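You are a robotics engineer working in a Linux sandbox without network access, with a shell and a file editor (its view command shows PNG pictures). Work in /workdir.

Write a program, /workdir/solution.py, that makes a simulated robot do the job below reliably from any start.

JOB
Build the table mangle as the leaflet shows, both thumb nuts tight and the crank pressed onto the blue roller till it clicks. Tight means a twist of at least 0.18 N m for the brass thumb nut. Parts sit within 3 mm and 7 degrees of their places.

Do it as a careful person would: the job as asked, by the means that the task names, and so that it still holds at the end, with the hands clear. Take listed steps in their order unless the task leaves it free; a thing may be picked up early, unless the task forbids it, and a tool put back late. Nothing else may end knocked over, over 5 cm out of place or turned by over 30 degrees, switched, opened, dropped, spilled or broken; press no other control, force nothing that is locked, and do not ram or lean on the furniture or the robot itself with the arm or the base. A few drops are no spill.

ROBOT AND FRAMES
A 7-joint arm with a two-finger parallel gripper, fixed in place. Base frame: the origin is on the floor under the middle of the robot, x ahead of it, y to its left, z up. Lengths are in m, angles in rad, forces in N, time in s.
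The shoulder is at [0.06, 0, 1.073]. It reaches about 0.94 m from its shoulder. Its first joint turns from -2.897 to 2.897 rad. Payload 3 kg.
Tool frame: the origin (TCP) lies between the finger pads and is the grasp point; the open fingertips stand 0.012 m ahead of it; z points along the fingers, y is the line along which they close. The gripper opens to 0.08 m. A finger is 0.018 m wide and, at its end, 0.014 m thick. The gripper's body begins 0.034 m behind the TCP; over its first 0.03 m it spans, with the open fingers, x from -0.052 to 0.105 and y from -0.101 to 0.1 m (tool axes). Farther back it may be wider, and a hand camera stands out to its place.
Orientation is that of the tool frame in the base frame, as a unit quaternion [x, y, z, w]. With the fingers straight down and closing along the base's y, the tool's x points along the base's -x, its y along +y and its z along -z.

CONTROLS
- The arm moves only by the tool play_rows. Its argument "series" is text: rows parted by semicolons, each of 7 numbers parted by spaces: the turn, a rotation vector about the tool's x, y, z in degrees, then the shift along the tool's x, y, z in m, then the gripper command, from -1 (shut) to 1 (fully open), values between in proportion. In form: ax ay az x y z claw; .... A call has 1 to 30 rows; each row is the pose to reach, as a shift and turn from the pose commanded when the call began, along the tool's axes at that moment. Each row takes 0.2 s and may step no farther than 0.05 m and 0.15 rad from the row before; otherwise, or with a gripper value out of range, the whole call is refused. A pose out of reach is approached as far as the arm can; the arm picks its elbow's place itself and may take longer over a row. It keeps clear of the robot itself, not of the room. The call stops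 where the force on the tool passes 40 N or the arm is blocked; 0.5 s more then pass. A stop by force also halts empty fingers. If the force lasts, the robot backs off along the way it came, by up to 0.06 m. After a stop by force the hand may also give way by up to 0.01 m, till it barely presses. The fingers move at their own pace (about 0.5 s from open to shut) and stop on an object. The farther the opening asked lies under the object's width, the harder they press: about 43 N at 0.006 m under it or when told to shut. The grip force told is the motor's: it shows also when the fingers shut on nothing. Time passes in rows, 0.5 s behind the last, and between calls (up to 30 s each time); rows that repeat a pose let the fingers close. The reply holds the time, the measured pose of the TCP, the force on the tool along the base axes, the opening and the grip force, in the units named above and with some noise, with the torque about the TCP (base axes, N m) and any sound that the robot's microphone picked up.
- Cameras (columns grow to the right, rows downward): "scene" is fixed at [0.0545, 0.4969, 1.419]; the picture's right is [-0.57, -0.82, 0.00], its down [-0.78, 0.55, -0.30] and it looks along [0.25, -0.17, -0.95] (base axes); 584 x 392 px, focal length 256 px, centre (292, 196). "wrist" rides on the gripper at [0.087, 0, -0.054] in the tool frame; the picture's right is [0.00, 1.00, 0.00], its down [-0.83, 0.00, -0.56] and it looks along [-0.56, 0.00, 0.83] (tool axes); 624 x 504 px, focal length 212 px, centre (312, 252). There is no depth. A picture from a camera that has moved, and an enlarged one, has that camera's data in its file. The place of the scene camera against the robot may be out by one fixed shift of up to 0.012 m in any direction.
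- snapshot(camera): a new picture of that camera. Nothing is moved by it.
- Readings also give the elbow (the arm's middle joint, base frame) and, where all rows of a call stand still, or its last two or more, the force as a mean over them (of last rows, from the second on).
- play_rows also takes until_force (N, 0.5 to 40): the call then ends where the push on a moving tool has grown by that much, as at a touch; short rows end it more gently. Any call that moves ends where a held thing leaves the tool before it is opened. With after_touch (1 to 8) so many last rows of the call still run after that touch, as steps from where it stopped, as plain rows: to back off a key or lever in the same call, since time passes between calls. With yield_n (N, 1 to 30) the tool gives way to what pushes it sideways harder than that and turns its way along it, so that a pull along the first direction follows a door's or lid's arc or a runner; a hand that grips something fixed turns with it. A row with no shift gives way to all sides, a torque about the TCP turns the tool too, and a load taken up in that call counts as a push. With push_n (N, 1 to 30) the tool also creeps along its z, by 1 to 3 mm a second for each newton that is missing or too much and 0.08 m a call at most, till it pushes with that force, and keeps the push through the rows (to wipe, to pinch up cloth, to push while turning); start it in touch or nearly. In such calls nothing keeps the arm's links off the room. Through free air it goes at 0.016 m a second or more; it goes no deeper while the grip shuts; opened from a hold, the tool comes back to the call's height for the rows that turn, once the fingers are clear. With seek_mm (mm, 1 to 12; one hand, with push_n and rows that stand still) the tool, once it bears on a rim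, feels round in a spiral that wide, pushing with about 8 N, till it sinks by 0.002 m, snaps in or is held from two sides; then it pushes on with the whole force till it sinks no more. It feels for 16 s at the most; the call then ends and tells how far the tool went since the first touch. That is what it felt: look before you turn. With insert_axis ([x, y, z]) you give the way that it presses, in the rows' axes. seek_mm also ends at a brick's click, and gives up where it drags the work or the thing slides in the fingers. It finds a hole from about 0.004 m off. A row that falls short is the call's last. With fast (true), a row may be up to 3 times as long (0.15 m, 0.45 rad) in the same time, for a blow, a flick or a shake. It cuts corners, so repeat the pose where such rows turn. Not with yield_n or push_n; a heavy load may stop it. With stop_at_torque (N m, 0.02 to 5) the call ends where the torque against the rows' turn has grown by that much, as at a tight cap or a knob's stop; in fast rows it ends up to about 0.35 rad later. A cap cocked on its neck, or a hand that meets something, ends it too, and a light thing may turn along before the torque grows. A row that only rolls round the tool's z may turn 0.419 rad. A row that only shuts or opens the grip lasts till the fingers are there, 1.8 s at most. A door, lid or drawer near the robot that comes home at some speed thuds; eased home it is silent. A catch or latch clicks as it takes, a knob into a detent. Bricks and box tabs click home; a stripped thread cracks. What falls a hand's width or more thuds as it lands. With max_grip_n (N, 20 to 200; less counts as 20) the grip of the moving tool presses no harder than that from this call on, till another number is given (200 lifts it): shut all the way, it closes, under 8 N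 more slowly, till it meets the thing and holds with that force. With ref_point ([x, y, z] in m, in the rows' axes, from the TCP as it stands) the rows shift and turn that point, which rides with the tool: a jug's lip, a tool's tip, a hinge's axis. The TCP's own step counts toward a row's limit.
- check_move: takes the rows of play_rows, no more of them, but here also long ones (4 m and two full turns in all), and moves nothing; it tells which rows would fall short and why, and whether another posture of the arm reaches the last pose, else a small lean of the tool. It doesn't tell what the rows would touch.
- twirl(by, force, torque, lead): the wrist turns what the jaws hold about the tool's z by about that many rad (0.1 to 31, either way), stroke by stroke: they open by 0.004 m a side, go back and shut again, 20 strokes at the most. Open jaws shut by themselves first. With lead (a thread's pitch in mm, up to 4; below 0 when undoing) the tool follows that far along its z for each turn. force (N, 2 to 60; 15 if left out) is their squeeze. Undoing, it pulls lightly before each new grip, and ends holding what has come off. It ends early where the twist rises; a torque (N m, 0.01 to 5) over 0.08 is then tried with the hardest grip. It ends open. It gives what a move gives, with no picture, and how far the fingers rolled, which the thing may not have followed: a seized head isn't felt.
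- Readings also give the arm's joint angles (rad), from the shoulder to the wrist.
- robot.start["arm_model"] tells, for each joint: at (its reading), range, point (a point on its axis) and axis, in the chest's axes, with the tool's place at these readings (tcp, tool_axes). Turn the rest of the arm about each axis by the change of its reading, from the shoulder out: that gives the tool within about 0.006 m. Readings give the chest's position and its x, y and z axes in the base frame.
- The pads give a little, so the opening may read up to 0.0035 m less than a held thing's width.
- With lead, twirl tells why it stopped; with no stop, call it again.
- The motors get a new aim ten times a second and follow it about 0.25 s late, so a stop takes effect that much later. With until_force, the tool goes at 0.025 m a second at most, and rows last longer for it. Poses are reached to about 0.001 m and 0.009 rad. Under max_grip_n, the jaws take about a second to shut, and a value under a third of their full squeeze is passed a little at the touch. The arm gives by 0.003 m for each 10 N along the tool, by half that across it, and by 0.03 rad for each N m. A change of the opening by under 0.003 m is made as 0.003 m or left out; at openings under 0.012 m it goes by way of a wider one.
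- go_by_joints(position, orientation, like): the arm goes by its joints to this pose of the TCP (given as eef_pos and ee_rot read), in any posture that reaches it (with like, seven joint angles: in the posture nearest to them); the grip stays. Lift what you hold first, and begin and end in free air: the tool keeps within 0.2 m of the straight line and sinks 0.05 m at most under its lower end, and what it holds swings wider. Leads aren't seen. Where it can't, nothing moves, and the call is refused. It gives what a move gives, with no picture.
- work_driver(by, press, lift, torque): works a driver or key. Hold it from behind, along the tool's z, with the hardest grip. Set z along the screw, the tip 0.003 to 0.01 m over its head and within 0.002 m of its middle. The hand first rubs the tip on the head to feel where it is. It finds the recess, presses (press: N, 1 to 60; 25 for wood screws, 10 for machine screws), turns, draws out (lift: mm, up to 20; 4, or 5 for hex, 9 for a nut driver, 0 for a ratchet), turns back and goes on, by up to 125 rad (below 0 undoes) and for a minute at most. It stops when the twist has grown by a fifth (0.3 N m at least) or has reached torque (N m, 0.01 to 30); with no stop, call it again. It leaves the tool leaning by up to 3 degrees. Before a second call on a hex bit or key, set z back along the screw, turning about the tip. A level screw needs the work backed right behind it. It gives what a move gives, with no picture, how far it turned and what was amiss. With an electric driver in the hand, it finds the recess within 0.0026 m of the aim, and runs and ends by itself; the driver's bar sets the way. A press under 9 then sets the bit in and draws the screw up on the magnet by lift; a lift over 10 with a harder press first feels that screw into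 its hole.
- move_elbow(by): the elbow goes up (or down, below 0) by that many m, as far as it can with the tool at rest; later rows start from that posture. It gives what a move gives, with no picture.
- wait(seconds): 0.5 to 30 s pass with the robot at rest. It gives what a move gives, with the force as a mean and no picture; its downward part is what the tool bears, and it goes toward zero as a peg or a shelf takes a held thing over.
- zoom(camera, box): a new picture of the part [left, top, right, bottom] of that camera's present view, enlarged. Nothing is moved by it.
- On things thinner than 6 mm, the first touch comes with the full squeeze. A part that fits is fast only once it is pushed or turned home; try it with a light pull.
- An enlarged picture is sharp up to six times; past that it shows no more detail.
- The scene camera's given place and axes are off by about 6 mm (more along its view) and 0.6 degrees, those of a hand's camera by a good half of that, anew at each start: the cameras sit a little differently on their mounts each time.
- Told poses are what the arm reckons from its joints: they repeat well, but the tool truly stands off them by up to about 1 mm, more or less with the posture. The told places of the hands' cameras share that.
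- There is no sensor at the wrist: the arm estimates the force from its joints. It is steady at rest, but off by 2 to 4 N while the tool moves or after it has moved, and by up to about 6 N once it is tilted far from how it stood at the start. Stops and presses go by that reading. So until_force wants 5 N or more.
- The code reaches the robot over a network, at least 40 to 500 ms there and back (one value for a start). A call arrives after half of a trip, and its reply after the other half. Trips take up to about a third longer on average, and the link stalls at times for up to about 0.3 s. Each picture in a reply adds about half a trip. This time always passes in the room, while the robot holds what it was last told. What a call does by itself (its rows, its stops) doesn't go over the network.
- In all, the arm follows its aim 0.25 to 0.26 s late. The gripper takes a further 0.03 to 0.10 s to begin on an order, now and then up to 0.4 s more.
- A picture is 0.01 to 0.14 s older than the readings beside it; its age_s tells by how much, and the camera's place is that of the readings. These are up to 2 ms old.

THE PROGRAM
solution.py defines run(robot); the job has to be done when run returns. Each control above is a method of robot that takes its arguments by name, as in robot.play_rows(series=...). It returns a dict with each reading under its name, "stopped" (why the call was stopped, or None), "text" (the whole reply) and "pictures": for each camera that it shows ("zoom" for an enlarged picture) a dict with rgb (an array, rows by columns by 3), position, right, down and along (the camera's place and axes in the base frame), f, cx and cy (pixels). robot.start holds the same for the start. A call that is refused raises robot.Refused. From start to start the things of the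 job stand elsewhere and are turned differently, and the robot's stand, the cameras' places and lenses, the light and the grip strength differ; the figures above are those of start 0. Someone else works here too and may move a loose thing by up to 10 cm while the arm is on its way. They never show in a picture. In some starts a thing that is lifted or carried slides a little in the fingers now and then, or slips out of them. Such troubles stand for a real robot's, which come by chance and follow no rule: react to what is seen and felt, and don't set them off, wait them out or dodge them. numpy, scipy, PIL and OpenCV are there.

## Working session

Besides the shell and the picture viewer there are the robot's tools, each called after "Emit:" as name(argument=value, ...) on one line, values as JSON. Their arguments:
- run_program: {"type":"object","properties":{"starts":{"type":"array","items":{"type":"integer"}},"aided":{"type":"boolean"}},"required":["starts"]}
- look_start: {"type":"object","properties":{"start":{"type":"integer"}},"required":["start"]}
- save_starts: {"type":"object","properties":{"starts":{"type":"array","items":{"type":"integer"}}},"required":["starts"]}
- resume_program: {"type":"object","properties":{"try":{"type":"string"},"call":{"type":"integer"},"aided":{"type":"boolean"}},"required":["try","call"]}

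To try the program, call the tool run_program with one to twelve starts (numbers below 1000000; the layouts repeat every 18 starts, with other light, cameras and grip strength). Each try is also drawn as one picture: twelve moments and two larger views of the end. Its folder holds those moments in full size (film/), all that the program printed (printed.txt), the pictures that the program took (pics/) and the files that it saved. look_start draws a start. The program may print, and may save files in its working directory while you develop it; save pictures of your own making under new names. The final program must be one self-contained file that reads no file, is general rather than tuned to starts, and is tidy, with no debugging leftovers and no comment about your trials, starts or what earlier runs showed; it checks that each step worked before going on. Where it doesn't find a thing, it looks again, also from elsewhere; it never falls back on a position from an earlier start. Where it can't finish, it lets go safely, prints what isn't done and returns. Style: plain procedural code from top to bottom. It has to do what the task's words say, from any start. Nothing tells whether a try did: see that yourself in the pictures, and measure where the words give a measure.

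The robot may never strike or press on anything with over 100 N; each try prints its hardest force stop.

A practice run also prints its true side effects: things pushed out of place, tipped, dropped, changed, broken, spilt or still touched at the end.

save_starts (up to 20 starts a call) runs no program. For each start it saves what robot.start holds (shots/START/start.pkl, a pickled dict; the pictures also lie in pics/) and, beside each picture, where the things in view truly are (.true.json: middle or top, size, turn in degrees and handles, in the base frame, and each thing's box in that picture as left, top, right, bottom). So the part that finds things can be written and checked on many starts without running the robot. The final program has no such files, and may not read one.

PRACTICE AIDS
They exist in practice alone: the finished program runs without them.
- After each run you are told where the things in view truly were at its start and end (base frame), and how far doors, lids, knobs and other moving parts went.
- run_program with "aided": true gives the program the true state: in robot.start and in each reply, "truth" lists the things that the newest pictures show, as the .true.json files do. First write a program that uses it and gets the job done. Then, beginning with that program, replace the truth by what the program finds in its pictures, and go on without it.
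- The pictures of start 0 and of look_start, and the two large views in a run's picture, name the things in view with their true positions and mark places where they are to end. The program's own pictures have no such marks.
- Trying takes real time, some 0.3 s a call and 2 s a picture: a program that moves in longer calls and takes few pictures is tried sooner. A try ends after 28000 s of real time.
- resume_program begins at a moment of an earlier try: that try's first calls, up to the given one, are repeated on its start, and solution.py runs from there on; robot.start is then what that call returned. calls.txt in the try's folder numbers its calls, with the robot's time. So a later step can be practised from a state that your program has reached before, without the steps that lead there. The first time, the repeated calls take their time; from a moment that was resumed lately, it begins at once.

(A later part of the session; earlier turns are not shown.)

```bash
cd /workdir; for d in runs/061_start*; do echo == $d; grep -E "\] X " $d/log.txt | sed -E 's/^\[[0-9]+\] X //' | grep -v "^rooms" | cut -c1-150; grep -m1 "X rooms" $d/log.txt; done
```

```text
== runs/061_start169
LEANS built -4.8 [b(-99.1 -0.6)T5 b(99.9 -0.4)T5 s(-98.1 -2.5)T5] -4.6 [b(-99.1 -0.6)T5 b(99.9 -0.4)T5 s(-98.1 -2.5)T5 s(98.9 -2.4)T5]
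pushed 8 crank -7.7 (0.93) bearing lean -4.9 (0.95) b(-99.1 -0.6)T5 b(99.9 -0.4)T5 s(-98.1 -2.5)T5 s(98.9 -2.4)T5
after 4 crank -7.9 (0.87) bearing lean -4.2 (0.95) b(-99.1 -0.6)T5 b(99.9 -0.4)T5 s(-98.1 -2.5)T5 s(98.9 -2.4)T5
after 19 crank -7.9 (0.86) bearing lean -4.1 (0.95) b(-99.1 -0.6)T5 b(99.9 -0.4)T5 s(-98.1 -2.5)T5 s(98.9 -2.4)T5
LEANS 8 -3.4 [b(-99.1 -0.6)T3 b(99.9 -0.4)T4 s(-98.1 -2.5)T3 s(98.9 -2.4)T4] -4.6 [b(-99.1 -0.6)T3 b(99.9 -0.4)T4 s(-98.1 -2.5)T3 s(98.9 -2.4)T4]
LEANS 8, a minute on -3.3 [b(-99.1 -0.6)T3 b(99.9 -0.4)T4 s(-98.1 -2.5)T3 s(98.9 -2.4)T4] -5.0 [b(-99.1 -0.6)T3 b(99.9 -0.4)T4 s(-98.1 -2.5)T3 s(98.9 
reset crank 10.0 (0.91) bearing lean -4.5 (0.95) b(-99.1 -0.6)T5 b(99.9 -0.4)T5 s(-98.1 -2.5)T5 s(98.9 -2.4)T5
pushed 12 crank -12.0 (0.92) bearing lean -4.6 (0.96) b(-99.1 -0.6)T5 b(99.9 -0.4)T5 s(-98.1 -2.5)T5 s(98.9 -2.4)T5
after 4 crank -8.3 (0.87) bearing lean -4.4 (0.95) b(-99.1 -0.6)T2 b(99.9 -0.4)T5 s(-98.1 -1.5)T2 s(98.9 -2.4)T5
after 19 crank -8.3 (0.87) bearing lean -4.2 (0.95) b(-99.1 -0.6)T2 b(99.9 -0.4)T5 s(-98.1 -1.5)T2 s(98.9 -2.4)T5
LEANS 12 -1.7 [b(-99.1 -0.6)T2 b(99.9 -0.4)T5 s(-98.1 -1.5)T2 s(98.9 -2.4)T5] -4.2 [b(-99.1 -0.6)T2 b(99.9 -0.4)T5 s(-98.1 -1.5)T2 s(98.9 -2.4)T5]
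LEANS 12, a minute on -2.1 [b(-99.1 -0.6)T2 b(99.9 -0.4)T5 s(-98.1 -1.5)T2 s(98.9 -2.4)T5] -4.9 [b(-99.1 -0.6)T2 b(99.9 -0.4)T5 s(-98.1 -1.5)T2 s(98.9
reset crank 9.1 (0.92) bearing lean -4.7 (0.94) b(-99.1 -0.6)T5 b(99.9 -0.4)T5 s(-98.1 -2.5)T5 s(98.9 -2.4)T5
pushed 5 crank -5.5 (0.92) bearing lean -5.0 (0.95) b(-99.1 -0.6)T5 b(99.9 -0.4)T5 s(-98.1 -2.5)T5 s(98.9 -2.4)T5
after 4 crank -5.1 (0.90) bearing lean -4.6 (0.95) b(-99.1 -0.6)T5 b(99.9 -0.4)T5 s(-98.1 -2.5)T5 s(98.9 -2.4)T5
after 19 crank -5.0 (0.89) bearing lean -4.6 (0.95) b(-99.1 -0.6)T5 b(99.9 -0.4)T5 s(-98.1 -2.5)T5 s(98.9 -2.4)T5
LEANS 5 -4.8 [b(-99.1 -0.6)T5 b(99.9 -0.4)T5 s(-98.1 -2.5)T5 s(98.9 -2.4)T5] -5.0 [b(-99.1 -0.6)T5 b(99.9 -0.4)T5 s(-98.1 -2.5)T5 s(98.9 -2.4)T5]
reset crank 5.8 (0.89) bearing lean -4.5 (0.95) b(-99.1 -0.6)T5 b(99.9 -0.4)T5 s(-98.1 -2.5)T5 s(98.9 -2.4)T5
pushed 17 crank -17.1 (0.92) bearing lean -5.2 (0.95) b(-99.1 -0.6)T5 b(99.9 -0.4)T5 s(-98.1 -2.5)T5 s(98.9 -2.4)T5
after 4 crank -6.8 (0.88) bearing lean -1.9 (0.95) b(-99.1 -0.6)T2 b(99.9 -0.4)T2 s(-98.1 -1.5)T2 s(98.9 -1.4)T2
after 19 crank -6.8 (0.87) bearing lean -1.9 (0.95) b(-99.1 -0.6)T2 b(99.9 -0.4)T2 s(-98.1 -1.5)T2 s(98.9 -1.4)T2
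LEANS 17 -1.8 [b(-99.1 -0.6)T2 b(99.9 -0.4)T2 s(-98.1 -1.5)T2 s(98.9 -1.4)T2] -1.0 [b(-99.1 -0.6)T2 b(99.9 -0.4)T2 s(-98.1 -1.5)T2 s(98.9 -1.4)T2]
reset crank 6.4 (0.89) bearing lean -4.6 (0.95) b(-99.1 -0.6)T5 b(99.9 -0.4)T5 s(-98.1 -2.5)T5 s(98.9 -3.4)T5
curve 24 crank -23.6 (0.90) bearing lean -5.1 (0.94) b(-99.1 -0.6)T5 b(99.9 -0.4)T5 s(-98.1 -2.5)T5 s(98.9 -2.4)T5
curve 21 crank -23.6 (0.92) bearing lean -5.3 (0.92) b(-99.1 -0.6)T5 b(99.9 -0.4)T5 s(-98.1 -2.5)T5 s(98.9 -2.4)T5
curve 18 crank -23.6 (0.91) bearing lean -5.3 (0.94) b(-99.1 -0.6)T5 b(99.9 -0.4)T5 s(-98.1 -2.5)T5 s(98.9 -2.4)T5
curve 15 crank -23.5 (0.93) bearing lean -5.0 (0.95) b(-99.1 -0.6)T5 b(99.9 -0.4)T5 s(-98.1 -2.5)T5 s(98.9 -2.4)T5
curve 12 crank -23.7 (0.91) bearing lean -5.2 (0.96) b(-99.1 -0.6)T5 b(99.9 -0.4)T5 s(-98.1 -2.5)T5 s(98.9 -2.4)T5
curve 9 crank -23.8 (0.91) bearing lean -4.9 (0.96) b(-99.1 -0.6)T5 b(99.9 -0.4)T5 s(-98.1 -2.5)T5 s(98.9 -2.4)T5
curve 6 crank -7.3 (0.89) bearing lean -1.0 (0.95) b(-99.1 -0.6)T5 b(99.9 -0.4)T1 s(-98.1 -2.5)T5 s(98.9 -1.4)T1
curve 3 crank -7.2 (0.91) bearing lean -0.8 (0.95) b(-99.1 -0.6)T5 b(99.9 -0.4)T1 s(-98.1 -2.5)T5 s(98.9 -1.4)T1
curve 0 crank 11.3 (0.76) bearing lean -0.7 (0.95) b(-99.1 -0.6)T5 b(99.9 -0.4)T1 s(-98.1 -2.5)T5 s(98.9 -1.4)T1
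LEANS end -4.7 [b(-99.1 -0.6)T5 b(99.9 -0.4)T1 s(-98.1 -2.5)T5 s(98.9 -1.4)T1] -0.7 [b(-99.1 -0.6)T5 b(99.9 -0.4)T1 s(-98.1 -2.5)T5 s(98.9 -1.4)T1]
[656] X rooms [-13.5  -7.5   3.3  12.   -0.4   4.8  10.7   6.2]
== runs/061_start172
LEANS built -4.0 [b(-99.1 -0.5)T5 b(99.6 -1.2)T5 s(-98.4 -2.6)T5 s(98.9 -3.4)T5] -4.5 [b(-99.1 -0.5)T5 b(99.6 -1.2)T5 s(-98.4 -2.6)T5 s(98.9 -3.4)T5]
pushed 8 crank -8.3 (0.90) bearing lean -4.3 (0.88) b(-99.1 -0.5)T5 b(99.6 -1.2)T5 s(-98.4 -2.6)T5 s(98.9 -3.4)T5
after 4 crank -8.4 (0.87) bearing lean -4.3 (0.88) b(-99.1 -0.5)T5 b(99.6 -1.2)T5 s(-98.4 -2.6)T5 s(98.9 -3.4)T5
after 19 crank -8.5 (0.87) bearing lean -4.4 (0.88) b(-99.1 -0.5)T5 b(99.6 -1.2)T5 s(-98.4 -2.6)T5 s(98.9 -3.4)T5
LEANS 8 -4.1 [b(-99.1 -0.5)T5 b(99.6 -1.2)T5 s(-98.4 -2.6)T5 s(98.9 -3.4)T5] -4.9 [b(-99.1 -0.5)T5 b(99.6 -1.2)T5 s(-98.4 -2.6)T5 s(98.9 -3.4)T5]
LEANS 8, a minute on -4.4 [b(-99.1 -0.5)T5 b(99.6 -1.2)T5 s(-98.4 -2.6)T5 s(98.9 -3.4)T5] -4.8 [b(-99.1 -0.5)T5 b(99.6 -1.2)T5 s(-98.4 -2.6)T5 s(98.9 
reset crank 5.2 (0.87) bearing lean -4.3 (0.88) b(-99.1 -0.5)T5 b(99.6 -1.2)T5 s(-98.4 -2.6)T5 s(98.9 -3.4)T5
pushed 12 crank -12.4 (0.88) bearing lean -4.7 (0.89) b(-99.1 -0.5)T5 b(99.6 -1.2)T5 s(-98.4 -2.6)T5 s(98.9 -3.4)T5
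after 4 crank -9.3 (0.88) bearing lean -4.5 (0.88) b(-99.1 -0.5)T1 b(99.6 -1.2)T4 s(-98.4 -1.2)T1 s(98.9 -3.4)T4
after 19 crank -9.3 (0.88) bearing lean -4.4 (0.88) b(-99.1 -0.5)T1 b(99.6 -1.2)T4 s(-98.4 -1.2)T1 s(98.9 -3.4)T4
LEANS 12 -1.1 [b(-99.1 -0.5)T1 b(99.6 -1.2)T5 s(-98.4 -1.2)T1 s(98.9 -3.4)T5] -4.7 [b(-99.1 -0.5)T1 b(99.6 -1.2)T5 s(-98.4 -1.2)T1 s(98.9 -3.4)T5]
LEANS 12, a minute on -1.4 [b(-99.1 -0.5)T1 b(99.6 -1.2)T5 s(-98.4 -1.2)T1 s(98.9 -3.4)T5] -5.1 [b(-99.1 -0.5)T1 b(99.6 -1.2)T5 s(-98.4 -1.2)T1 s(98.9
reset crank 8.0 (0.88) bearing lean -4.2 (0.88) b(-99.1 -0.5)T5 b(99.6 -1.2)T5 s(-98.4 -2.6)T5 s(98.9 -3.4)T5
pushed 5 crank -5.6 (0.84) bearing lean -4.8 (0.88) b(-99.1 -0.5)T5 b(99.6 -1.2)T5 s(-98.4 -2.6)T5 s(98.9 -3.4)T5
after 4 crank -5.0 (0.87) bearing lean -4.4 (0.88) b(-99.1 -0.5)T5 b(99.6 -1.2)T5 s(-98.4 -2.6)T5 s(98.9 -3.4)T5
after 19 crank -5.0 (0.83) bearing lean -4.5 (0.88) b(-99.1 -0.5)T5 b(99.6 -1.2)T5 s(-98.4 -2.6)T5 s(98.9 -3.4)T5
LEANS 5 -4.0 [b(-99.1 -0.5)T5 b(99.6 -1.2)T5 s(-98.4 -2.6)T5 s(98.9 -3.4)T5] -4.9 [b(-99.1 -0.5)T5 b(99.6 -1.2)T5 s(-98.4 -2.6)T5 s(98.9 -3.4)T5]
reset crank 5.6 (0.79) bearing lean -4.4 (0.88) b(-99.1 -0.5)T5 b(99.6 -1.2)T5 s(-98.4 -2.6)T5 s(98.9 -3.4)T5
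pushed 17 crank -17.4 (0.84) bearing lean -4.2 (0.90) b(-99.1 -0.5)T5 b(99.6 -1.2)T5 s(-98.4 -2.6)T5 s(98.9 -3.4)T5
after 4 crank -7.7 (0.88) bearing lean -2.8 (0.88) b(-99.1 -0.5)T3 b(99.6 -1.2)T3 s(-99.1 -1.9)T3 s(98.2 -2.7)T3
after 19 crank -7.6 (0.88) bearing lean -2.6 (0.88) b(-99.1 -0.5)T3 b(99.6 -1.2)T3 s(-99.1 -1.9)T3 s(98.2 -2.7)T3
LEANS 17 -2.7 [b(-99.1 -0.5)T3 b(99.6 -1.2)T3 s(-99.1 -1.9)T3 s(98.2 -2.7)T3] -2.8 [b(-99.1 -0.5)T3 b(99.6 -1.2)T3 s(-99.1 -1.9)T3 s(98.2 -2.7)T3]
reset crank 5.3 (0.83) bearing lean -4.3 (0.88) b(-99.1 -0.5)T5 b(99.6 -1.2)T5 s(-98.4 -2.6)T5 s(98.9 -3.4)T5
curve 24 crank -24.5 (0.84) bearing lean -4.8 (0.88) b(-99.1 -0.5)T5 b(99.6 -1.2)T5 s(-98.4 -2.6)T5 s(98.9 -3.4)T5
curve 21 crank -24.5 (0.85) bearing lean -4.8 (0.88) b(-99.1 -0.5)T5 b(99.6 -1.2)T5 s(-98.4 -2.6)T5 s(98.9 -3.4)T5
curve 18 crank -24.7 (0.81) bearing lean -4.5 (0.90) b(-99.1 -0.5)T5 b(99.6 -1.2)T5 s(-98.4 -2.6)T5 s(98.9 -3.4)T5
curve 15 crank -24.5 (0.82) bearing lean -4.5 (0.90) b(-99.1 -0.5)T5 b(99.6 -1.2)T5 s(-98.4 -2.6)T5 s(98.9 -3.4)T5
curve 12 crank -24.4 (0.82) bearing lean -4.1 (0.90) b(-99.1 -0.5)T5 b(99.6 -1.2)T5 s(-98.4 -2.6)T5 s(98.9 -3.4)T5
curve 9 crank -24.8 (0.84) bearing lean -4.6 (0.88) b(-99.1 -0.5)T5 b(99.6 -1.2)T5 s(-98.4 -2.6)T5 s(98.9 -3.4)T5
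curve 6 crank -23.5 (0.84) bearing lean -4.1 (0.88) b(-99.1 -0.5)T3 b(99.6 -1.2)T5 s(-99.1 -1.9)T3 s(98.9 -3.4)T5
curve 3 crank -7.9 (0.90) bearing lean -2.7 (0.88) b(-99.1 -0.5)T5 b(99.6 -1.2)T3 s(-98.4 -2.6)T5 s(98.2 -2.7)T3
curve 0 crank -8.3 (0.79) bearing lean -3.0 (0.88) b(-99.1 -0.5)T5 b(99.6 -1.2)T3 s(-98.4 -2.6)T5 s(98.2 -2.7)T3
LEANS end -4.3 [b(-99.1 -0.5)T5 b(99.6 -1.2)T3 s(-98.4 -2.6)T5 s(98.2 -2.7)T3] -2.7 [b(-99.1 -0.5)T5 b(99.6 -1.2)T3 s(-98.4 -2.6)T5 s(98.2 -2.7)T3]
[760] X rooms [-13.4  -7.3   3.5  12.    0.3   5.4  10.9   6.2]
== runs/061_start179
LEANS built -4.6 [b(-99.8 -0.5)T5 b(98.9 0.2)T5 s(-99.1 -2.6)T5 s(98.9 -2.6)T5] -4.7 [b(-99.8 -0.5)T5 b(98.9 0.2)T5 s(-99.1 -2.6)T5 s(98.9 -2.6)T5]
pushed 8 crank 23.1 (0.87) bearing lean -5.5 (0.95) b(-99.8 -0.5)T5 b(98.9 0.2)T5 s(-99.1 -2.6)T5 s(98.9 -2.6)T5
after 4 crank -7.5 (0.89) bearing lean -4.4 (0.94) b(-99.8 -0.5)T5 b(98.9 0.2)T5 s(-99.1 -2.6)T5 s(98.9 -2.6)T5
after 19 crank -7.5 (0.88) bearing lean -4.4 (0.94) b(-99.8 -0.5)T5 b(98.9 0.2)T5 s(-99.1 -2.6)T5 s(98.9 -2.6)T5
LEANS 8 -4.3 [b(-99.8 -0.5)T5 b(98.9 0.2)T5 s(-99.1 -2.6)T5 s(98.9 -2.6)T5] -5.1 [b(-99.8 -0.5)T5 b(98.9 0.2)T5 s(-99.1 -2.6)T5 s(98.9 -2.6)T5]
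LEANS 8, a minute on -4.5 [b(-99.8 -0.5)T5 b(98.9 0.2)T5 s(-99.1 -2.6)T5 s(98.9 -2.6)T5] -5.0 [b(-99.8 -0.5)T5 b(98.9 0.2)T5 s(-99.1 -2.6)T5 s(98.9 -2
reset crank 4.4 (0.88) bearing lean -4.8 (0.94) b(-99.8 -0.5)T5 b(98.9 0.2)T5 s(-99.1 -2.6)T5 s(98.9 -2.6)T5
pushed 12 crank 22.8 (0.85) bearing lean -5.2 (0.94) b(-99.8 -0.5)T5 b(98.9 0.2)T5 s(-99.1 -2.6)T5 s(98.9 -2.6)T5
after 4 crank -9.8 (0.91) bearing lean -3.9 (0.94) b(-99.8 -0.5)T0 b(98.9 0.2)T4 s(-99.1 -1.2)T0 s(98.9 -2.6)T4
after 19 crank -9.7 (0.90) bearing lean -4.0 (0.94) b(-99.8 -0.5)T0 b(98.9 0.2)T4 s(-99.1 -1.2)T0 s(98.9 -2.6)T4
LEANS 12 -1.2 [b(-99.8 -0.5)T0 b(98.9 0.2)T5 s(-99.1 -1.2)T0 s(98.9 -2.6)T5] -4.5 [b(-99.8 -0.5)T0 b(98.9 0.2)T5 s(-99.1 -1.2)T0 s(98.9 -2.6)T5]
LEANS 12, a minute on 0.2 [b(-99.8 -0.5)T0 b(98.9 0.2)T5 s(-99.1 -1.2)T0 s(98.9 -2.6)T5] -4.6 [b(-99.8 -0.5)T0 b(98.9 0.2)T5 s(-99.1 -1.2)T0 s(98.9 -2
reset crank 5.4 (0.87) bearing lean -4.3 (0.94) b(-99.8 -0.5)T5 b(98.9 0.2)T5 s(-99.1 -2.6)T5 s(98.9 -2.6)T5
pushed 5 crank -5.3 (0.90) bearing lean -4.4 (0.94) b(-99.8 -0.5)T5 b(98.9 0.2)T5 s(-99.1 -2.6)T5 s(98.9 -2.6)T5
after 4 crank -4.5 (0.89) bearing lean -4.8 (0.94) b(-99.8 -0.5)T5 b(98.9 0.2)T5 s(-99.1 -2.6)T5 s(98.9 -2.6)T5
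after 19 crank -4.5 (0.89) bearing lean -4.8 (0.94) b(-99.8 -0.5)T5 b(98.9 0.2)T5 s(-99.1 -2.6)T5 s(98.9 -2.6)T5
LEANS 5 -4.4 [b(-99.8 -0.5)T5 b(98.9 0.2)T5 s(-99.1 -2.6)T5 s(98.9 -2.6)T5] -5.3 [b(-99.8 -0.5)T5 b(98.9 0.2)T5 s(-99.1 -2.6)T5 s(98.9 -2.6)T5]
reset crank 6.0 (0.86) bearing lean -4.8 (0.94) b(-99.8 -0.5)T5 b(98.9 0.2)T5 s(-99.1 -2.6)T5 s(98.9 -2.6)T5
pushed 17 crank -17.3 (0.92) bearing lean -4.3 (0.94) b(-99.8 -0.5)T5 b(98.9 0.2)T5 s(-99.1 -2.6)T5 s(98.9 -2.6)T5
after 4 crank -6.1 (0.89) bearing lean -1.7 (0.94) b(-99.8 -0.5)T5 b(98.9 0.2)T2 s(-99.1 -2.6)T5 s(97.5 -1.2)T2
after 19 crank -6.2 (0.90) bearing lean -1.7 (0.94) b(-99.8 -0.5)T5 b(98.9 0.2)T2 s(-99.1 -2.6)T5 s(97.5 -1.2)T2
LEANS 17 -4.2 [b(-99.8 -0.5)T5 b(98.9 0.2)T2 s(-99.1 -2.6)T5 s(97.5 -1.2)T2] -1.8 [b(-99.8 -0.5)T5 b(98.9 0.2)T2 s(-99.1 -2.6)T5 s(97.5 -1.2)T2]
reset crank 4.3 (0.87) bearing lean -4.4 (0.94) b(-99.8 -0.5)T5 b(98.9 0.2)T5 s(-99.1 -2.6)T5 s(98.9 -2.6)T5
curve 24 crank -23.7 (0.88) bearing lean -4.4 (0.93) b(-99.8 -0.5)T5 b(99.6 -0.5)T4 s(-99.1 -2.6)T5 s(98.9 -2.6)T4
curve 21 crank -23.6 (0.82) bearing lean -5.1 (0.93) b(-99.8 -0.5)T5 b(99.6 -0.5)T4 s(-99.1 -2.6)T5 s(98.9 -2.6)T4
curve 18 crank -23.5 (0.82) bearing lean -4.4 (0.94) b(-99.8 -0.5)T5 b(99.6 -0.5)T4 s(-99.1 -2.6)T5 s(98.9 -2.6)T4
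curve 15 crank -23.6 (0.91) bearing lean -5.0 (0.94) b(-99.8 -0.5)T5 b(99.6 -0.5)T4 s(-99.1 -2.6)T5 s(98.9 -2.6)T4
curve 12 crank -23.5 (0.84) bearing lean -4.6 (0.94) b(-99.8 -0.5)T5 b(99.6 -0.5)T4 s(-99.1 -2.6)T5 s(98.9 -2.6)T4
curve 9 crank 23.7 (0.85) bearing lean -4.6 (0.95) b(-99.8 -0.5)T5 b(99.6 -0.5)T4 s(-99.1 -2.6)T5 s(98.9 -2.6)T4
curve 6 crank 24.4 (0.87) bearing lean -5.3 (0.95) b(-99.8 -0.5)T5 b(99.6 -0.5)T5 s(-99.1 -2.6)T5 s(98.9 -2.6)T5
curve 3 crank -10.6 (0.90) bearing lean -0.8 (0.95) b(-99.8 -0.5)T5 b(98.9 0.2)T0 s(-99.1 -2.6)T5 s(98.2 -0.5)T0
curve 0 crank -10.6 (0.81) bearing lean -0.5 (0.94) b(-99.8 -0.5)T5 b(98.9 0.2)T0 s(-99.1 -2.6)T5 s(98.2 -0.5)T0
LEANS end -4.4 [b(-99.8 -0.5)T5 b(98.9 0.2)T1 s(-99.1 -2.6)T5 s(97.5 -1.2)T1] -1.2 [b(-99.8 -0.5)T5 b(98.9 0.2)T1 s(-99.1 -2.6)T5 s(97.5 -1.2)T1]
[624] X rooms [-13.5  -8.4   2.6  12.   -1.1   4.1   9.    6.2]
== runs/061_start182
LEANS built -4.9 [b(-99.0 -1.0)T5 b(99.0 -1.0)T5 s(-99.0 -3.0)T5 s(99.0 -3.0)T5] -4.9 [b(-99.0 -1.0)T5 b(99.0 -1.0)T5 s(-99.0 -3.0)T5 s(99.0 -3.0)T5]
pushed 8 crank -8.6 (0.90) bearing lean -5.4 (0.89) b(-99.0 -1.0)T5 b(99.0 -1.0)T5 s(-99.0 -3.0)T5 s(99.0 -3.0)T5
after 4 crank -6.0 (0.90) bearing lean -4.5 (0.89) b(-99.0 -1.0)T5 b(99.0 -1.0)T5 s(-99.0 -3.0)T5 s(99.0 -3.0)T5
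after 19 crank -6.0 (0.90) bearing lean -4.5 (0.89) b(-99.0 -1.0)T5 b(99.0 -1.0)T5 s(-99.0 -3.0)T5 s(99.0 -3.0)T5
LEANS 8 -4.7 [b(-99.0 -1.0)T5 b(99.0 -1.0)T5 s(-99.0 -3.0)T5 s(99.0 -3.0)T5] -4.4 [b(-99.0 -1.0)T5 b(99.0 -1.0)T5 s(-99.0 -3.0)T5 s(99.0 -3.0)T5]
LEANS 8, a minute on -4.7 [b(-99.0 -1.0)T5 b(99.0 -1.0)T5 s(-99.0 -3.0)T5 s(99.0 -3.0)T5] -4.2 [b(-99.0 -1.0)T5 b(99.0 -1.0)T5 s(-99.0 -3.0)T5 s(99.0 
reset crank 5.9 (0.90) bearing lean -4.7 (0.89) b(-99.0 -1.0)T5 b(99.0 -1.0)T5 s(-99.0 -3.0)T5 s(99.0 -3.0)T5
pushed 12 crank 23.1 (0.83) bearing lean -5.2 (0.91) b(-99.0 -1.0)T5 b(99.0 -1.0)T5 s(-99.0 -3.0)T5 s(99.0 -3.0)T5
after 4 crank -9.4 (0.79) bearing lean -4.8 (0.89) b(-99.0 -1.0)T3 b(99.0 -1.0)T5 s(-99.0 -2.0)T3 s(99.0 -3.0)T5
after 19 crank -9.4 (0.80) bearing lean -4.7 (0.89) b(-99.0 -1.0)T3 b(99.0 -1.0)T5 s(-99.0 -2.0)T3 s(99.0 -3.0)T5
LEANS 12 -1.3 [b(-99.0 -1.0)T2 b(99.0 -1.0)T5 s(-99.0 -2.0)T2 s(99.0 -3.0)T5] -4.6 [b(-99.0 -1.0)T2 b(99.0 -1.0)T5 s(-99.0 -2.0)T2 s(99.0 -3.0)T5]
LEANS 12, a minute on -1.1 [b(-99.0 -1.0)T2 b(99.0 -1.0)T5 s(-99.0 -2.0)T2 s(99.0 -3.0)T5] -4.8 [b(-99.0 -1.0)T2 b(99.0 -1.0)T5 s(-99.0 -2.0)T2 s(99.0
reset crank 8.2 (0.89) bearing lean -4.6 (0.89) b(-99.0 -1.0)T5 b(99.0 -1.0)T5 s(-99.0 -3.0)T5 s(99.0 -3.0)T5
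pushed 5 crank 27.0 (0.77) bearing lean -5.0 (0.89) b(-99.0 -1.0)T5 b(100.0 -1.0)T5 s(-99.0 -3.0)T5 s(99.0 -3.0)T5
after 4 crank -5.4 (0.90) bearing lean -4.5 (0.89) b(-99.0 -1.0)T5 b(100.0 -1.0)T5 s(-99.0 -3.0)T5 s(99.0 -3.0)T5
after 19 crank -5.4 (0.90) bearing lean -4.5 (0.89) b(-99.0 -1.0)T5 b(100.0 -1.0)T5 s(-99.0 -3.0)T5 s(99.0 -3.0)T5
LEANS 5 -4.9 [b(-99.0 -1.0)T5 b(100.0 -1.0)T5 s(-99.0 -3.0)T5 s(99.0 -3.0)T5] -4.5 [b(-99.0 -1.0)T5 b(100.0 -1.0)T5 s(-99.0 -3.0)T5 s(99.0 -3.0)T5]
reset crank 5.9 (0.78) bearing lean -5.0 (0.89) b(-99.0 -1.0)T5 b(99.0 -1.0)T5 s(-99.0 -3.0)T5 s(99.0 -3.0)T5
pushed 17 crank -18.1 (0.81) bearing lean -5.3 (0.91) b(-99.0 -1.0)T5 b(99.0 -1.0)T5 s(-99.0 -3.0)T5 s(99.0 -3.0)T5
after 4 crank -9.0 (0.77) bearing lean -2.5 (0.89) b(-99.0 -0.0)T0 b(99.0 -1.0)T3 s(-99.0 -1.0)T0 s(99.0 -2.0)T3
after 19 crank -9.0 (0.77) bearing lean -2.9 (0.89) b(-99.0 -0.0)T0 b(99.0 -1.0)T3 s(-99.0 -1.0)T0 s(99.0 -2.0)T3
LEANS 17 -0.8 [b(-99.0 -0.0)T0 b(99.0 -1.0)T3 s(-99.0 -1.0)T0 s(99.0 -3.0)T3] -2.5 [b(-99.0 -0.0)T0 b(99.0 -1.0)T3 s(-99.0 -1.0)T0 s(99.0 -3.0)T3]
reset crank 9.6 (0.62) bearing lean -4.4 (0.89) b(-99.0 -1.0)T5 b(100.0 -1.0)T5 s(-99.0 -3.0)T5 s(99.0 -3.0)T5
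curve 24 crank -23.7 (0.88) bearing lean -3.7 (0.91) b(-99.0 -1.0)T5 b(100.0 -1.0)T4 s(-99.0 -3.0)T5 s(99.0 -3.0)T4
curve 21 crank -23.6 (0.84) bearing lean -4.0 (0.91) b(-99.0 -1.0)T5 b(100.0 -1.0)T4 s(-99.0 -3.0)T5 s(99.0 -3.0)T4
curve 18 crank -23.7 (0.86) bearing lean -4.6 (0.91) b(-99.0 -1.0)T5 b(100.0 -1.0)T4 s(-99.0 -3.0)T5 s(99.0 -3.0)T4
curve 15 crank -23.6 (0.83) bearing lean -4.2 (0.91) b(-99.0 -1.0)T5 b(100.0 -1.0)T4 s(-99.0 -3.0)T5 s(99.0 -3.0)T4
curve 12 crank -23.6 (0.85) bearing lean -4.3 (0.91) b(-99.0 -1.0)T5 b(100.0 -1.0)T4 s(-99.0 -3.0)T5 s(99.0 -3.0)T4
curve 9 crank -23.7 (0.88) bearing lean -4.4 (0.91) b(-99.0 -1.0)T5 b(100.0 -1.0)T4 s(-99.0 -3.0)T5 s(99.0 -3.0)T4
curve 6 crank 27.0 (0.84) bearing lean -3.0 (0.89) b(-99.0 -1.0)T3 b(100.0 -1.0)T4 s(-99.0 -2.0)T3 s(99.0 -3.0)T4
curve 3 crank -4.9 (0.90) bearing lean -1.7 (0.89) b(-99.0 -1.0)T5 b(99.0 -1.0)T2 s(-99.0 -3.0)T5 s(99.0 -2.0)T2
curve 0 crank -4.7 (0.91) bearing lean -1.7 (0.89) b(-99.0 -1.0)T5 b(99.0 -1.0)T2 s(-99.0 -3.0)T5 s(99.0 -2.0)T2
LEANS end -4.6 [b(-99.0 -1.0)T5 b(99.0 -1.0)T2 s(-99.0 -3.0)T5 s(99.0 -2.0)T2] -1.5 [b(-99.0 -1.0)T5 b(99.0 -1.0)T2 s(-99.0 -3.0)T5 s(99.0 -2.0)T2]
[712] X rooms [-13.5  -8.    2.7  12.   -0.5   4.8  10.7   6.2]
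```

```bash
cd /workdir; cat dev/mc/err.txt; for f in spring nut brass black crank; do echo == $f; sed -E 's/^[a-z ]+ ([0-9]) /\1 /' dev/mc/$f.txt | awk '{print $1,$2,$3}' | sort | uniq -c | tr '\n' ';'; echo; done
```

```text
== spring
      6 0 frame NONE;      2 0 frame neighbour;     61 0 frame shift;      9 0 part neighbour;      6 0 part shift;      2 0 peg NONE;      7 0 peg neighbour;     27 0 peg shift;
== nut
      1 0 frame NONE;      1 0 frame grip;     13 0 frame shift;      2 0 part grip;      1 0 part shift;      1 0 peg NONE;     10 0 peg grip;      3 0 peg neighbour;      3 0 peg shift;      1 1 frame NONE;     11 1 frame shift;      1 1 part neighbour;      4 1 part shift;     16 1 peg shift;      3 2 frame NONE;      2 2 frame neighbour;      6 2 frame shift;      1 2 part neighbour;      3 2 part shift;      2 2 peg neighbour;     15 2 peg shift;
== brass
      3 0 frame grip;      1 0 frame shift;      7 0 part grip;      4 0 part neighbour;      3 0 part shift;      3 0 peg grip;      1 0 peg shift;      1 1 frame NONE;      7 1 frame shift;      6 1 part neighbour;     11 1 part shift;      1 1 peg neighbour;      3 1 peg shift;      4 2 frame NONE;     10 2 frame shift;      4 2 part NONE;      6 2 part neighbour;      2 2 part shift;      1 2 peg NONE;      1 2 peg shift;      3 3 frame NONE;      3 3 frame shift;      3 3 part NONE;      7 3 part neighbour;      3 3 part shift;      2 3 peg shift;
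== black
      3 0 frame grip;      4 0 frame shift;      1 0 part NONE;     11 0 part grip;      4 0 part neighbour;      1 0 part shift;      8 0 peg grip;      1 0 peg neighbour;      4 1 frame NONE;      4 1 frame shift;      1 1 part NONE;      6 1 part neighbour;      7 1 part shift;      3 1 peg NONE;      5 1 peg neighbour;      4 1 peg shift;      6 2 frame NONE;      1 2 frame neighbour;      3 2 frame shift;      4 2 part NONE;     10 2 part neighbour;      2 2 part shift;      3 2 peg NONE;      1 2 peg neighbour;      3 2 peg shift;
== crank
      1 0 frame NONE;      3 0 frame grip;     15 0 frame shift;      2 0 peg NONE;     13 0 peg grip;      3 0 peg shift;      2 1 frame NONE;      3 1 frame grip;     11 1 frame shift;      6 1 peg grip;      1 1 peg shift;
```

```bash
cd /workdir
grep -n -A26 "^def locate" src/*.py | cut -d- -f3-; grep -n "state.opening" src/6*.py; grep -n -A4 "^def hand_shapes\|^def centre_of\|^def radius_of\|^def raised" src/*.py | cut -d- -f3-; grep " NONE " dev/mc/*.txt | cut -d: -f2 | cut -c1-100 | head -60
```

```text
src/65_survey.py:96:def locate(part):
    """Measures how a loose part lies, from a second side if need be. Tells whether it is there, or else forgets it."""
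    views = [None]
    for _ in range(2):
        if not (views := look_at(centre_of(part), radius_of(part.name) + 10, part, views[0])):
            break
        match, score = best_match([part.name], centre_of(part), views, part)
        if score > 0.58:
            part.T = match.T
            return True
    state.loose.remove(part)
    return False


def frame_in(views, reaches, belief=trust((6, 6, 0.7), (0.1, 0.1, 3))):
    """The frame's pose as the views show it, and the share of its edges that they bear out."""
    return fit(FRAME, state.frame, views, belief, reaches, placed(state.built + state.loose))[:2]


def follow_frame():
    """The frame stands loose on the board. Looks at the whole of it; if it has slid, so has all that is in it."""
    tools = [state.frame @ turn(Z, yaw) @ shift(15, 0, 290) @ pointing_down(0) for yaw in (-90, -150, -30, 90)]
    tool = next((tool for tool in tools if in_reach(tool)), tools[0])
    belief, screens = trust((20, 20, 0.5), (0.05, 0.05, 8)), placed(state.built + state.loose)
    if state.held:
        screens.append((SHAPES[state.held.name], tool @ state.held.T))
        eye = (tool @ CAMERA)[:3, 3]
src/60_look.py:86:            state.opening = FULL_OPENING
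src/65_survey.py:178:    state.opening = FULL_OPENING
src/10_geom.py:55:def raised(T, mm):
    return shift(z=mm) @ T


def heading(v):

src/40_see.py:8:def hand_shapes(opening):
    pads, fingers = hand_solids(opening)
    return make_shape(pads, 0.8), make_shape(fingers, 2.5)



src/65_survey.py:4:def radius_of(name):
    return np.linalg.norm(np.diff(SHAPES[name]["span"], axis=0)) / 2 / MM


src/65_survey.py:8:def centre_of(part):
    return apply(part.T, middle_of(part.name))


def lean_of(name, T):
black bearing 1 frame NONE 051_start143/cp218.pkl [-79. -80.] yaw 105 12.8s
black bearing 2 frame NONE 051_start138/cp238.pkl [-84. -50.] yaw -109 3.5s
black bearing 2 frame NONE 053_start154/cp238.pkl [-123.  -71.] yaw -83 3.1s
black bearing 2 frame NONE 053_start152/cp245.pkl [-59. -81.] yaw -110 3.6s
black bearing 1 frame NONE 051_start138/cp238.pkl [-41. -72.] yaw 40 10.1s
black bearing 2 part NONE 051_start137/cp248.pkl [-150. -150.] yaw -41 2.2s
black bearing 1 peg NONE 053_start149/cp236.pkl [-180. -217.] yaw -0 6.7s
black bearing 1 peg NONE 051_start139/cp235.pkl [-186. -206.] yaw -98 5.5s
black bearing 1 part NONE 053_start151/cp257.pkl [-136. -124.] yaw 55 10.0s
black bearing 1 frame NONE 051_start142/cp296.pkl [-81. -82.] yaw -86 11.8s
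black bearing 2 part NONE 051_start137/cp248.pkl [-188.  -78.] yaw -41 2.9s
black bearing 2 frame NONE 051_start141/cp232.pkl [-82. -79.] yaw -157 3.1s
black bearing 2 part NONE 053_start155/cp236.pkl [-159.  -36.] yaw 157 3.4s
black bearing 2 peg NONE 051_start137/cp248.pkl [-333. -204.] yaw -41 1.9s
black bearing 2 frame NONE 053_start151/cp257.pkl [-80. -47.] yaw 141 3.7s
black bearing 2 peg NONE 053_start158/cp234.pkl [-207. -202.] yaw -13 2.1s
black bearing 1 peg NONE 053_start149/cp236.pkl [-190. -237.] yaw 142 6.8s
black bearing 0 part NONE 051_start136/cp238.pkl [-115. -105.] yaw 80 18.2s
black bearing 2 frame NONE 053_start149/cp236.pkl [-101.  -68.] yaw -145 3.5s
black bearing 2 peg NONE 053_start159/cp248.pkl [-182. -206.] yaw 95 1.9s
black bearing 1 frame NONE 053_start151/cp257.pkl [-98. -80.] yaw -129 10.6s
black bearing 2 part NONE 051_start144/cp242.pkl [-173. -135.] yaw 134 2.1s
brass bearing 2 frame NONE 053_start157/cp088.pkl [-24. -54.] yaw -128 5.9s
brass bearing 3 part NONE 053_start152/cp116.pkl [-187. -199.] yaw -110 2.0s
brass bearing 2 part NONE 051_start136/cp090.pkl [-67. -96.] yaw -90 7.5s
brass bearing 1 frame NONE 051_start136/cp090.pkl [-96. -55.] yaw -166 10.4s
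brass bearing 2 peg NONE 053_start150/cp086.pkl [-229.  -82.] yaw 50 4.6s
brass bearing 2 part NONE 051_start144/cp114.pkl [-145.  -88.] yaw 130 7.4s
brass bearing 3 frame NONE 051_start141/cp090.pkl [-69. -79.] yaw -157 2.5s
brass bearing 3 part NONE 053_start154/cp112.pkl [-214.  -95.] yaw -83 2.4s
brass bearing 3 frame NONE 053_start157/cp088.pkl [ -6. -54.] yaw -93 3.1s
brass bearing 3 frame NONE 051_start146/cp104.pkl [-71. -84.] yaw 96 2.2s
brass bearing 2 part NONE 051_start141/cp090.pkl [ -22. -269.] yaw 7 4.6s
brass bearing 2 part NONE 053_start152/cp116.pkl [-165. -181.] yaw 174 7.4s
brass bearing 2 frame NONE 051_start146/cp104.pkl [-66. -82.] yaw -69 6.6s
brass bearing 2 frame NONE 053_start158/cp108.pkl [-75. -84.] yaw 76 5.6s
brass bearing 2 frame NONE 053_start153/cp086.pkl [-41. -78.] yaw -70 7.5s
brass bearing 3 part NONE 051_start146/cp104.pkl [-189. -163.] yaw 96 5.3s
crank 0 peg NONE 053_start156/cp647.pkl [ 302. -180.] yaw -15 2.2s
crank 0 frame NONE 051_start145/cp534.pkl [  74. -103.] yaw 173 4.3s
crank 1 frame NONE 051_start139/cp574.pkl [107. -92.] yaw 30 5.5s
crank 0 peg NONE 053_start156/cp647.pkl [ 295. -172.] yaw 172 2.4s
crank 1 frame NONE 051_start145/cp534.pkl [108. -63.] yaw 22 6.8s
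thumb nut 1 frame NONE 051_start144/cp454.pkl [-121.  -40.] yaw -103 15.3s
thumb nut 2 frame NONE 051_start136/cp621.pkl [-53. -73.] yaw -43 18.3s
thumb nut 2 frame NONE 053_start157/cp400.pkl [-73. -86.] yaw -112 14.8s
thumb nut 0 frame NONE 051_start136/cp621.pkl [-132.  -26.] yaw -105 19.5s
thumb nut 0 peg NONE 053_start157/cp400.pkl [-290. -116.] yaw -115 8.0s
thumb nut 2 frame NONE 053_start155/cp475.pkl [-88. -59.] yaw 166 15.8s
spring 0 frame NONE 053_start155/cp350.pkl [-110.  -46.] yaw 0 51.2s
spring 0 frame NONE 053_start154/cp326.pkl [-22. -67.] yaw -130 46.3s
spring 0 frame NONE 051_start145/cp310.pkl [-91. -47.] yaw -167 58.8s
spring 0 frame NONE 051_start138/cp325.pkl [-84. -53.] yaw 40 34.7s
spring 0 frame NONE 053_start152/cp349.pkl [-53. -70.] yaw 154 39.7s
spring 0 frame NONE 053_start157/cp299.pkl [-38. -47.] yaw -135 33.2s
spring 0 peg NONE 051_start140/cp390.pkl [-158.  -73.] yaw 42 29.8s
spring 0 peg NONE 053_start148/cp415.pkl [-163.  -79.] yaw -45 28.4s
```

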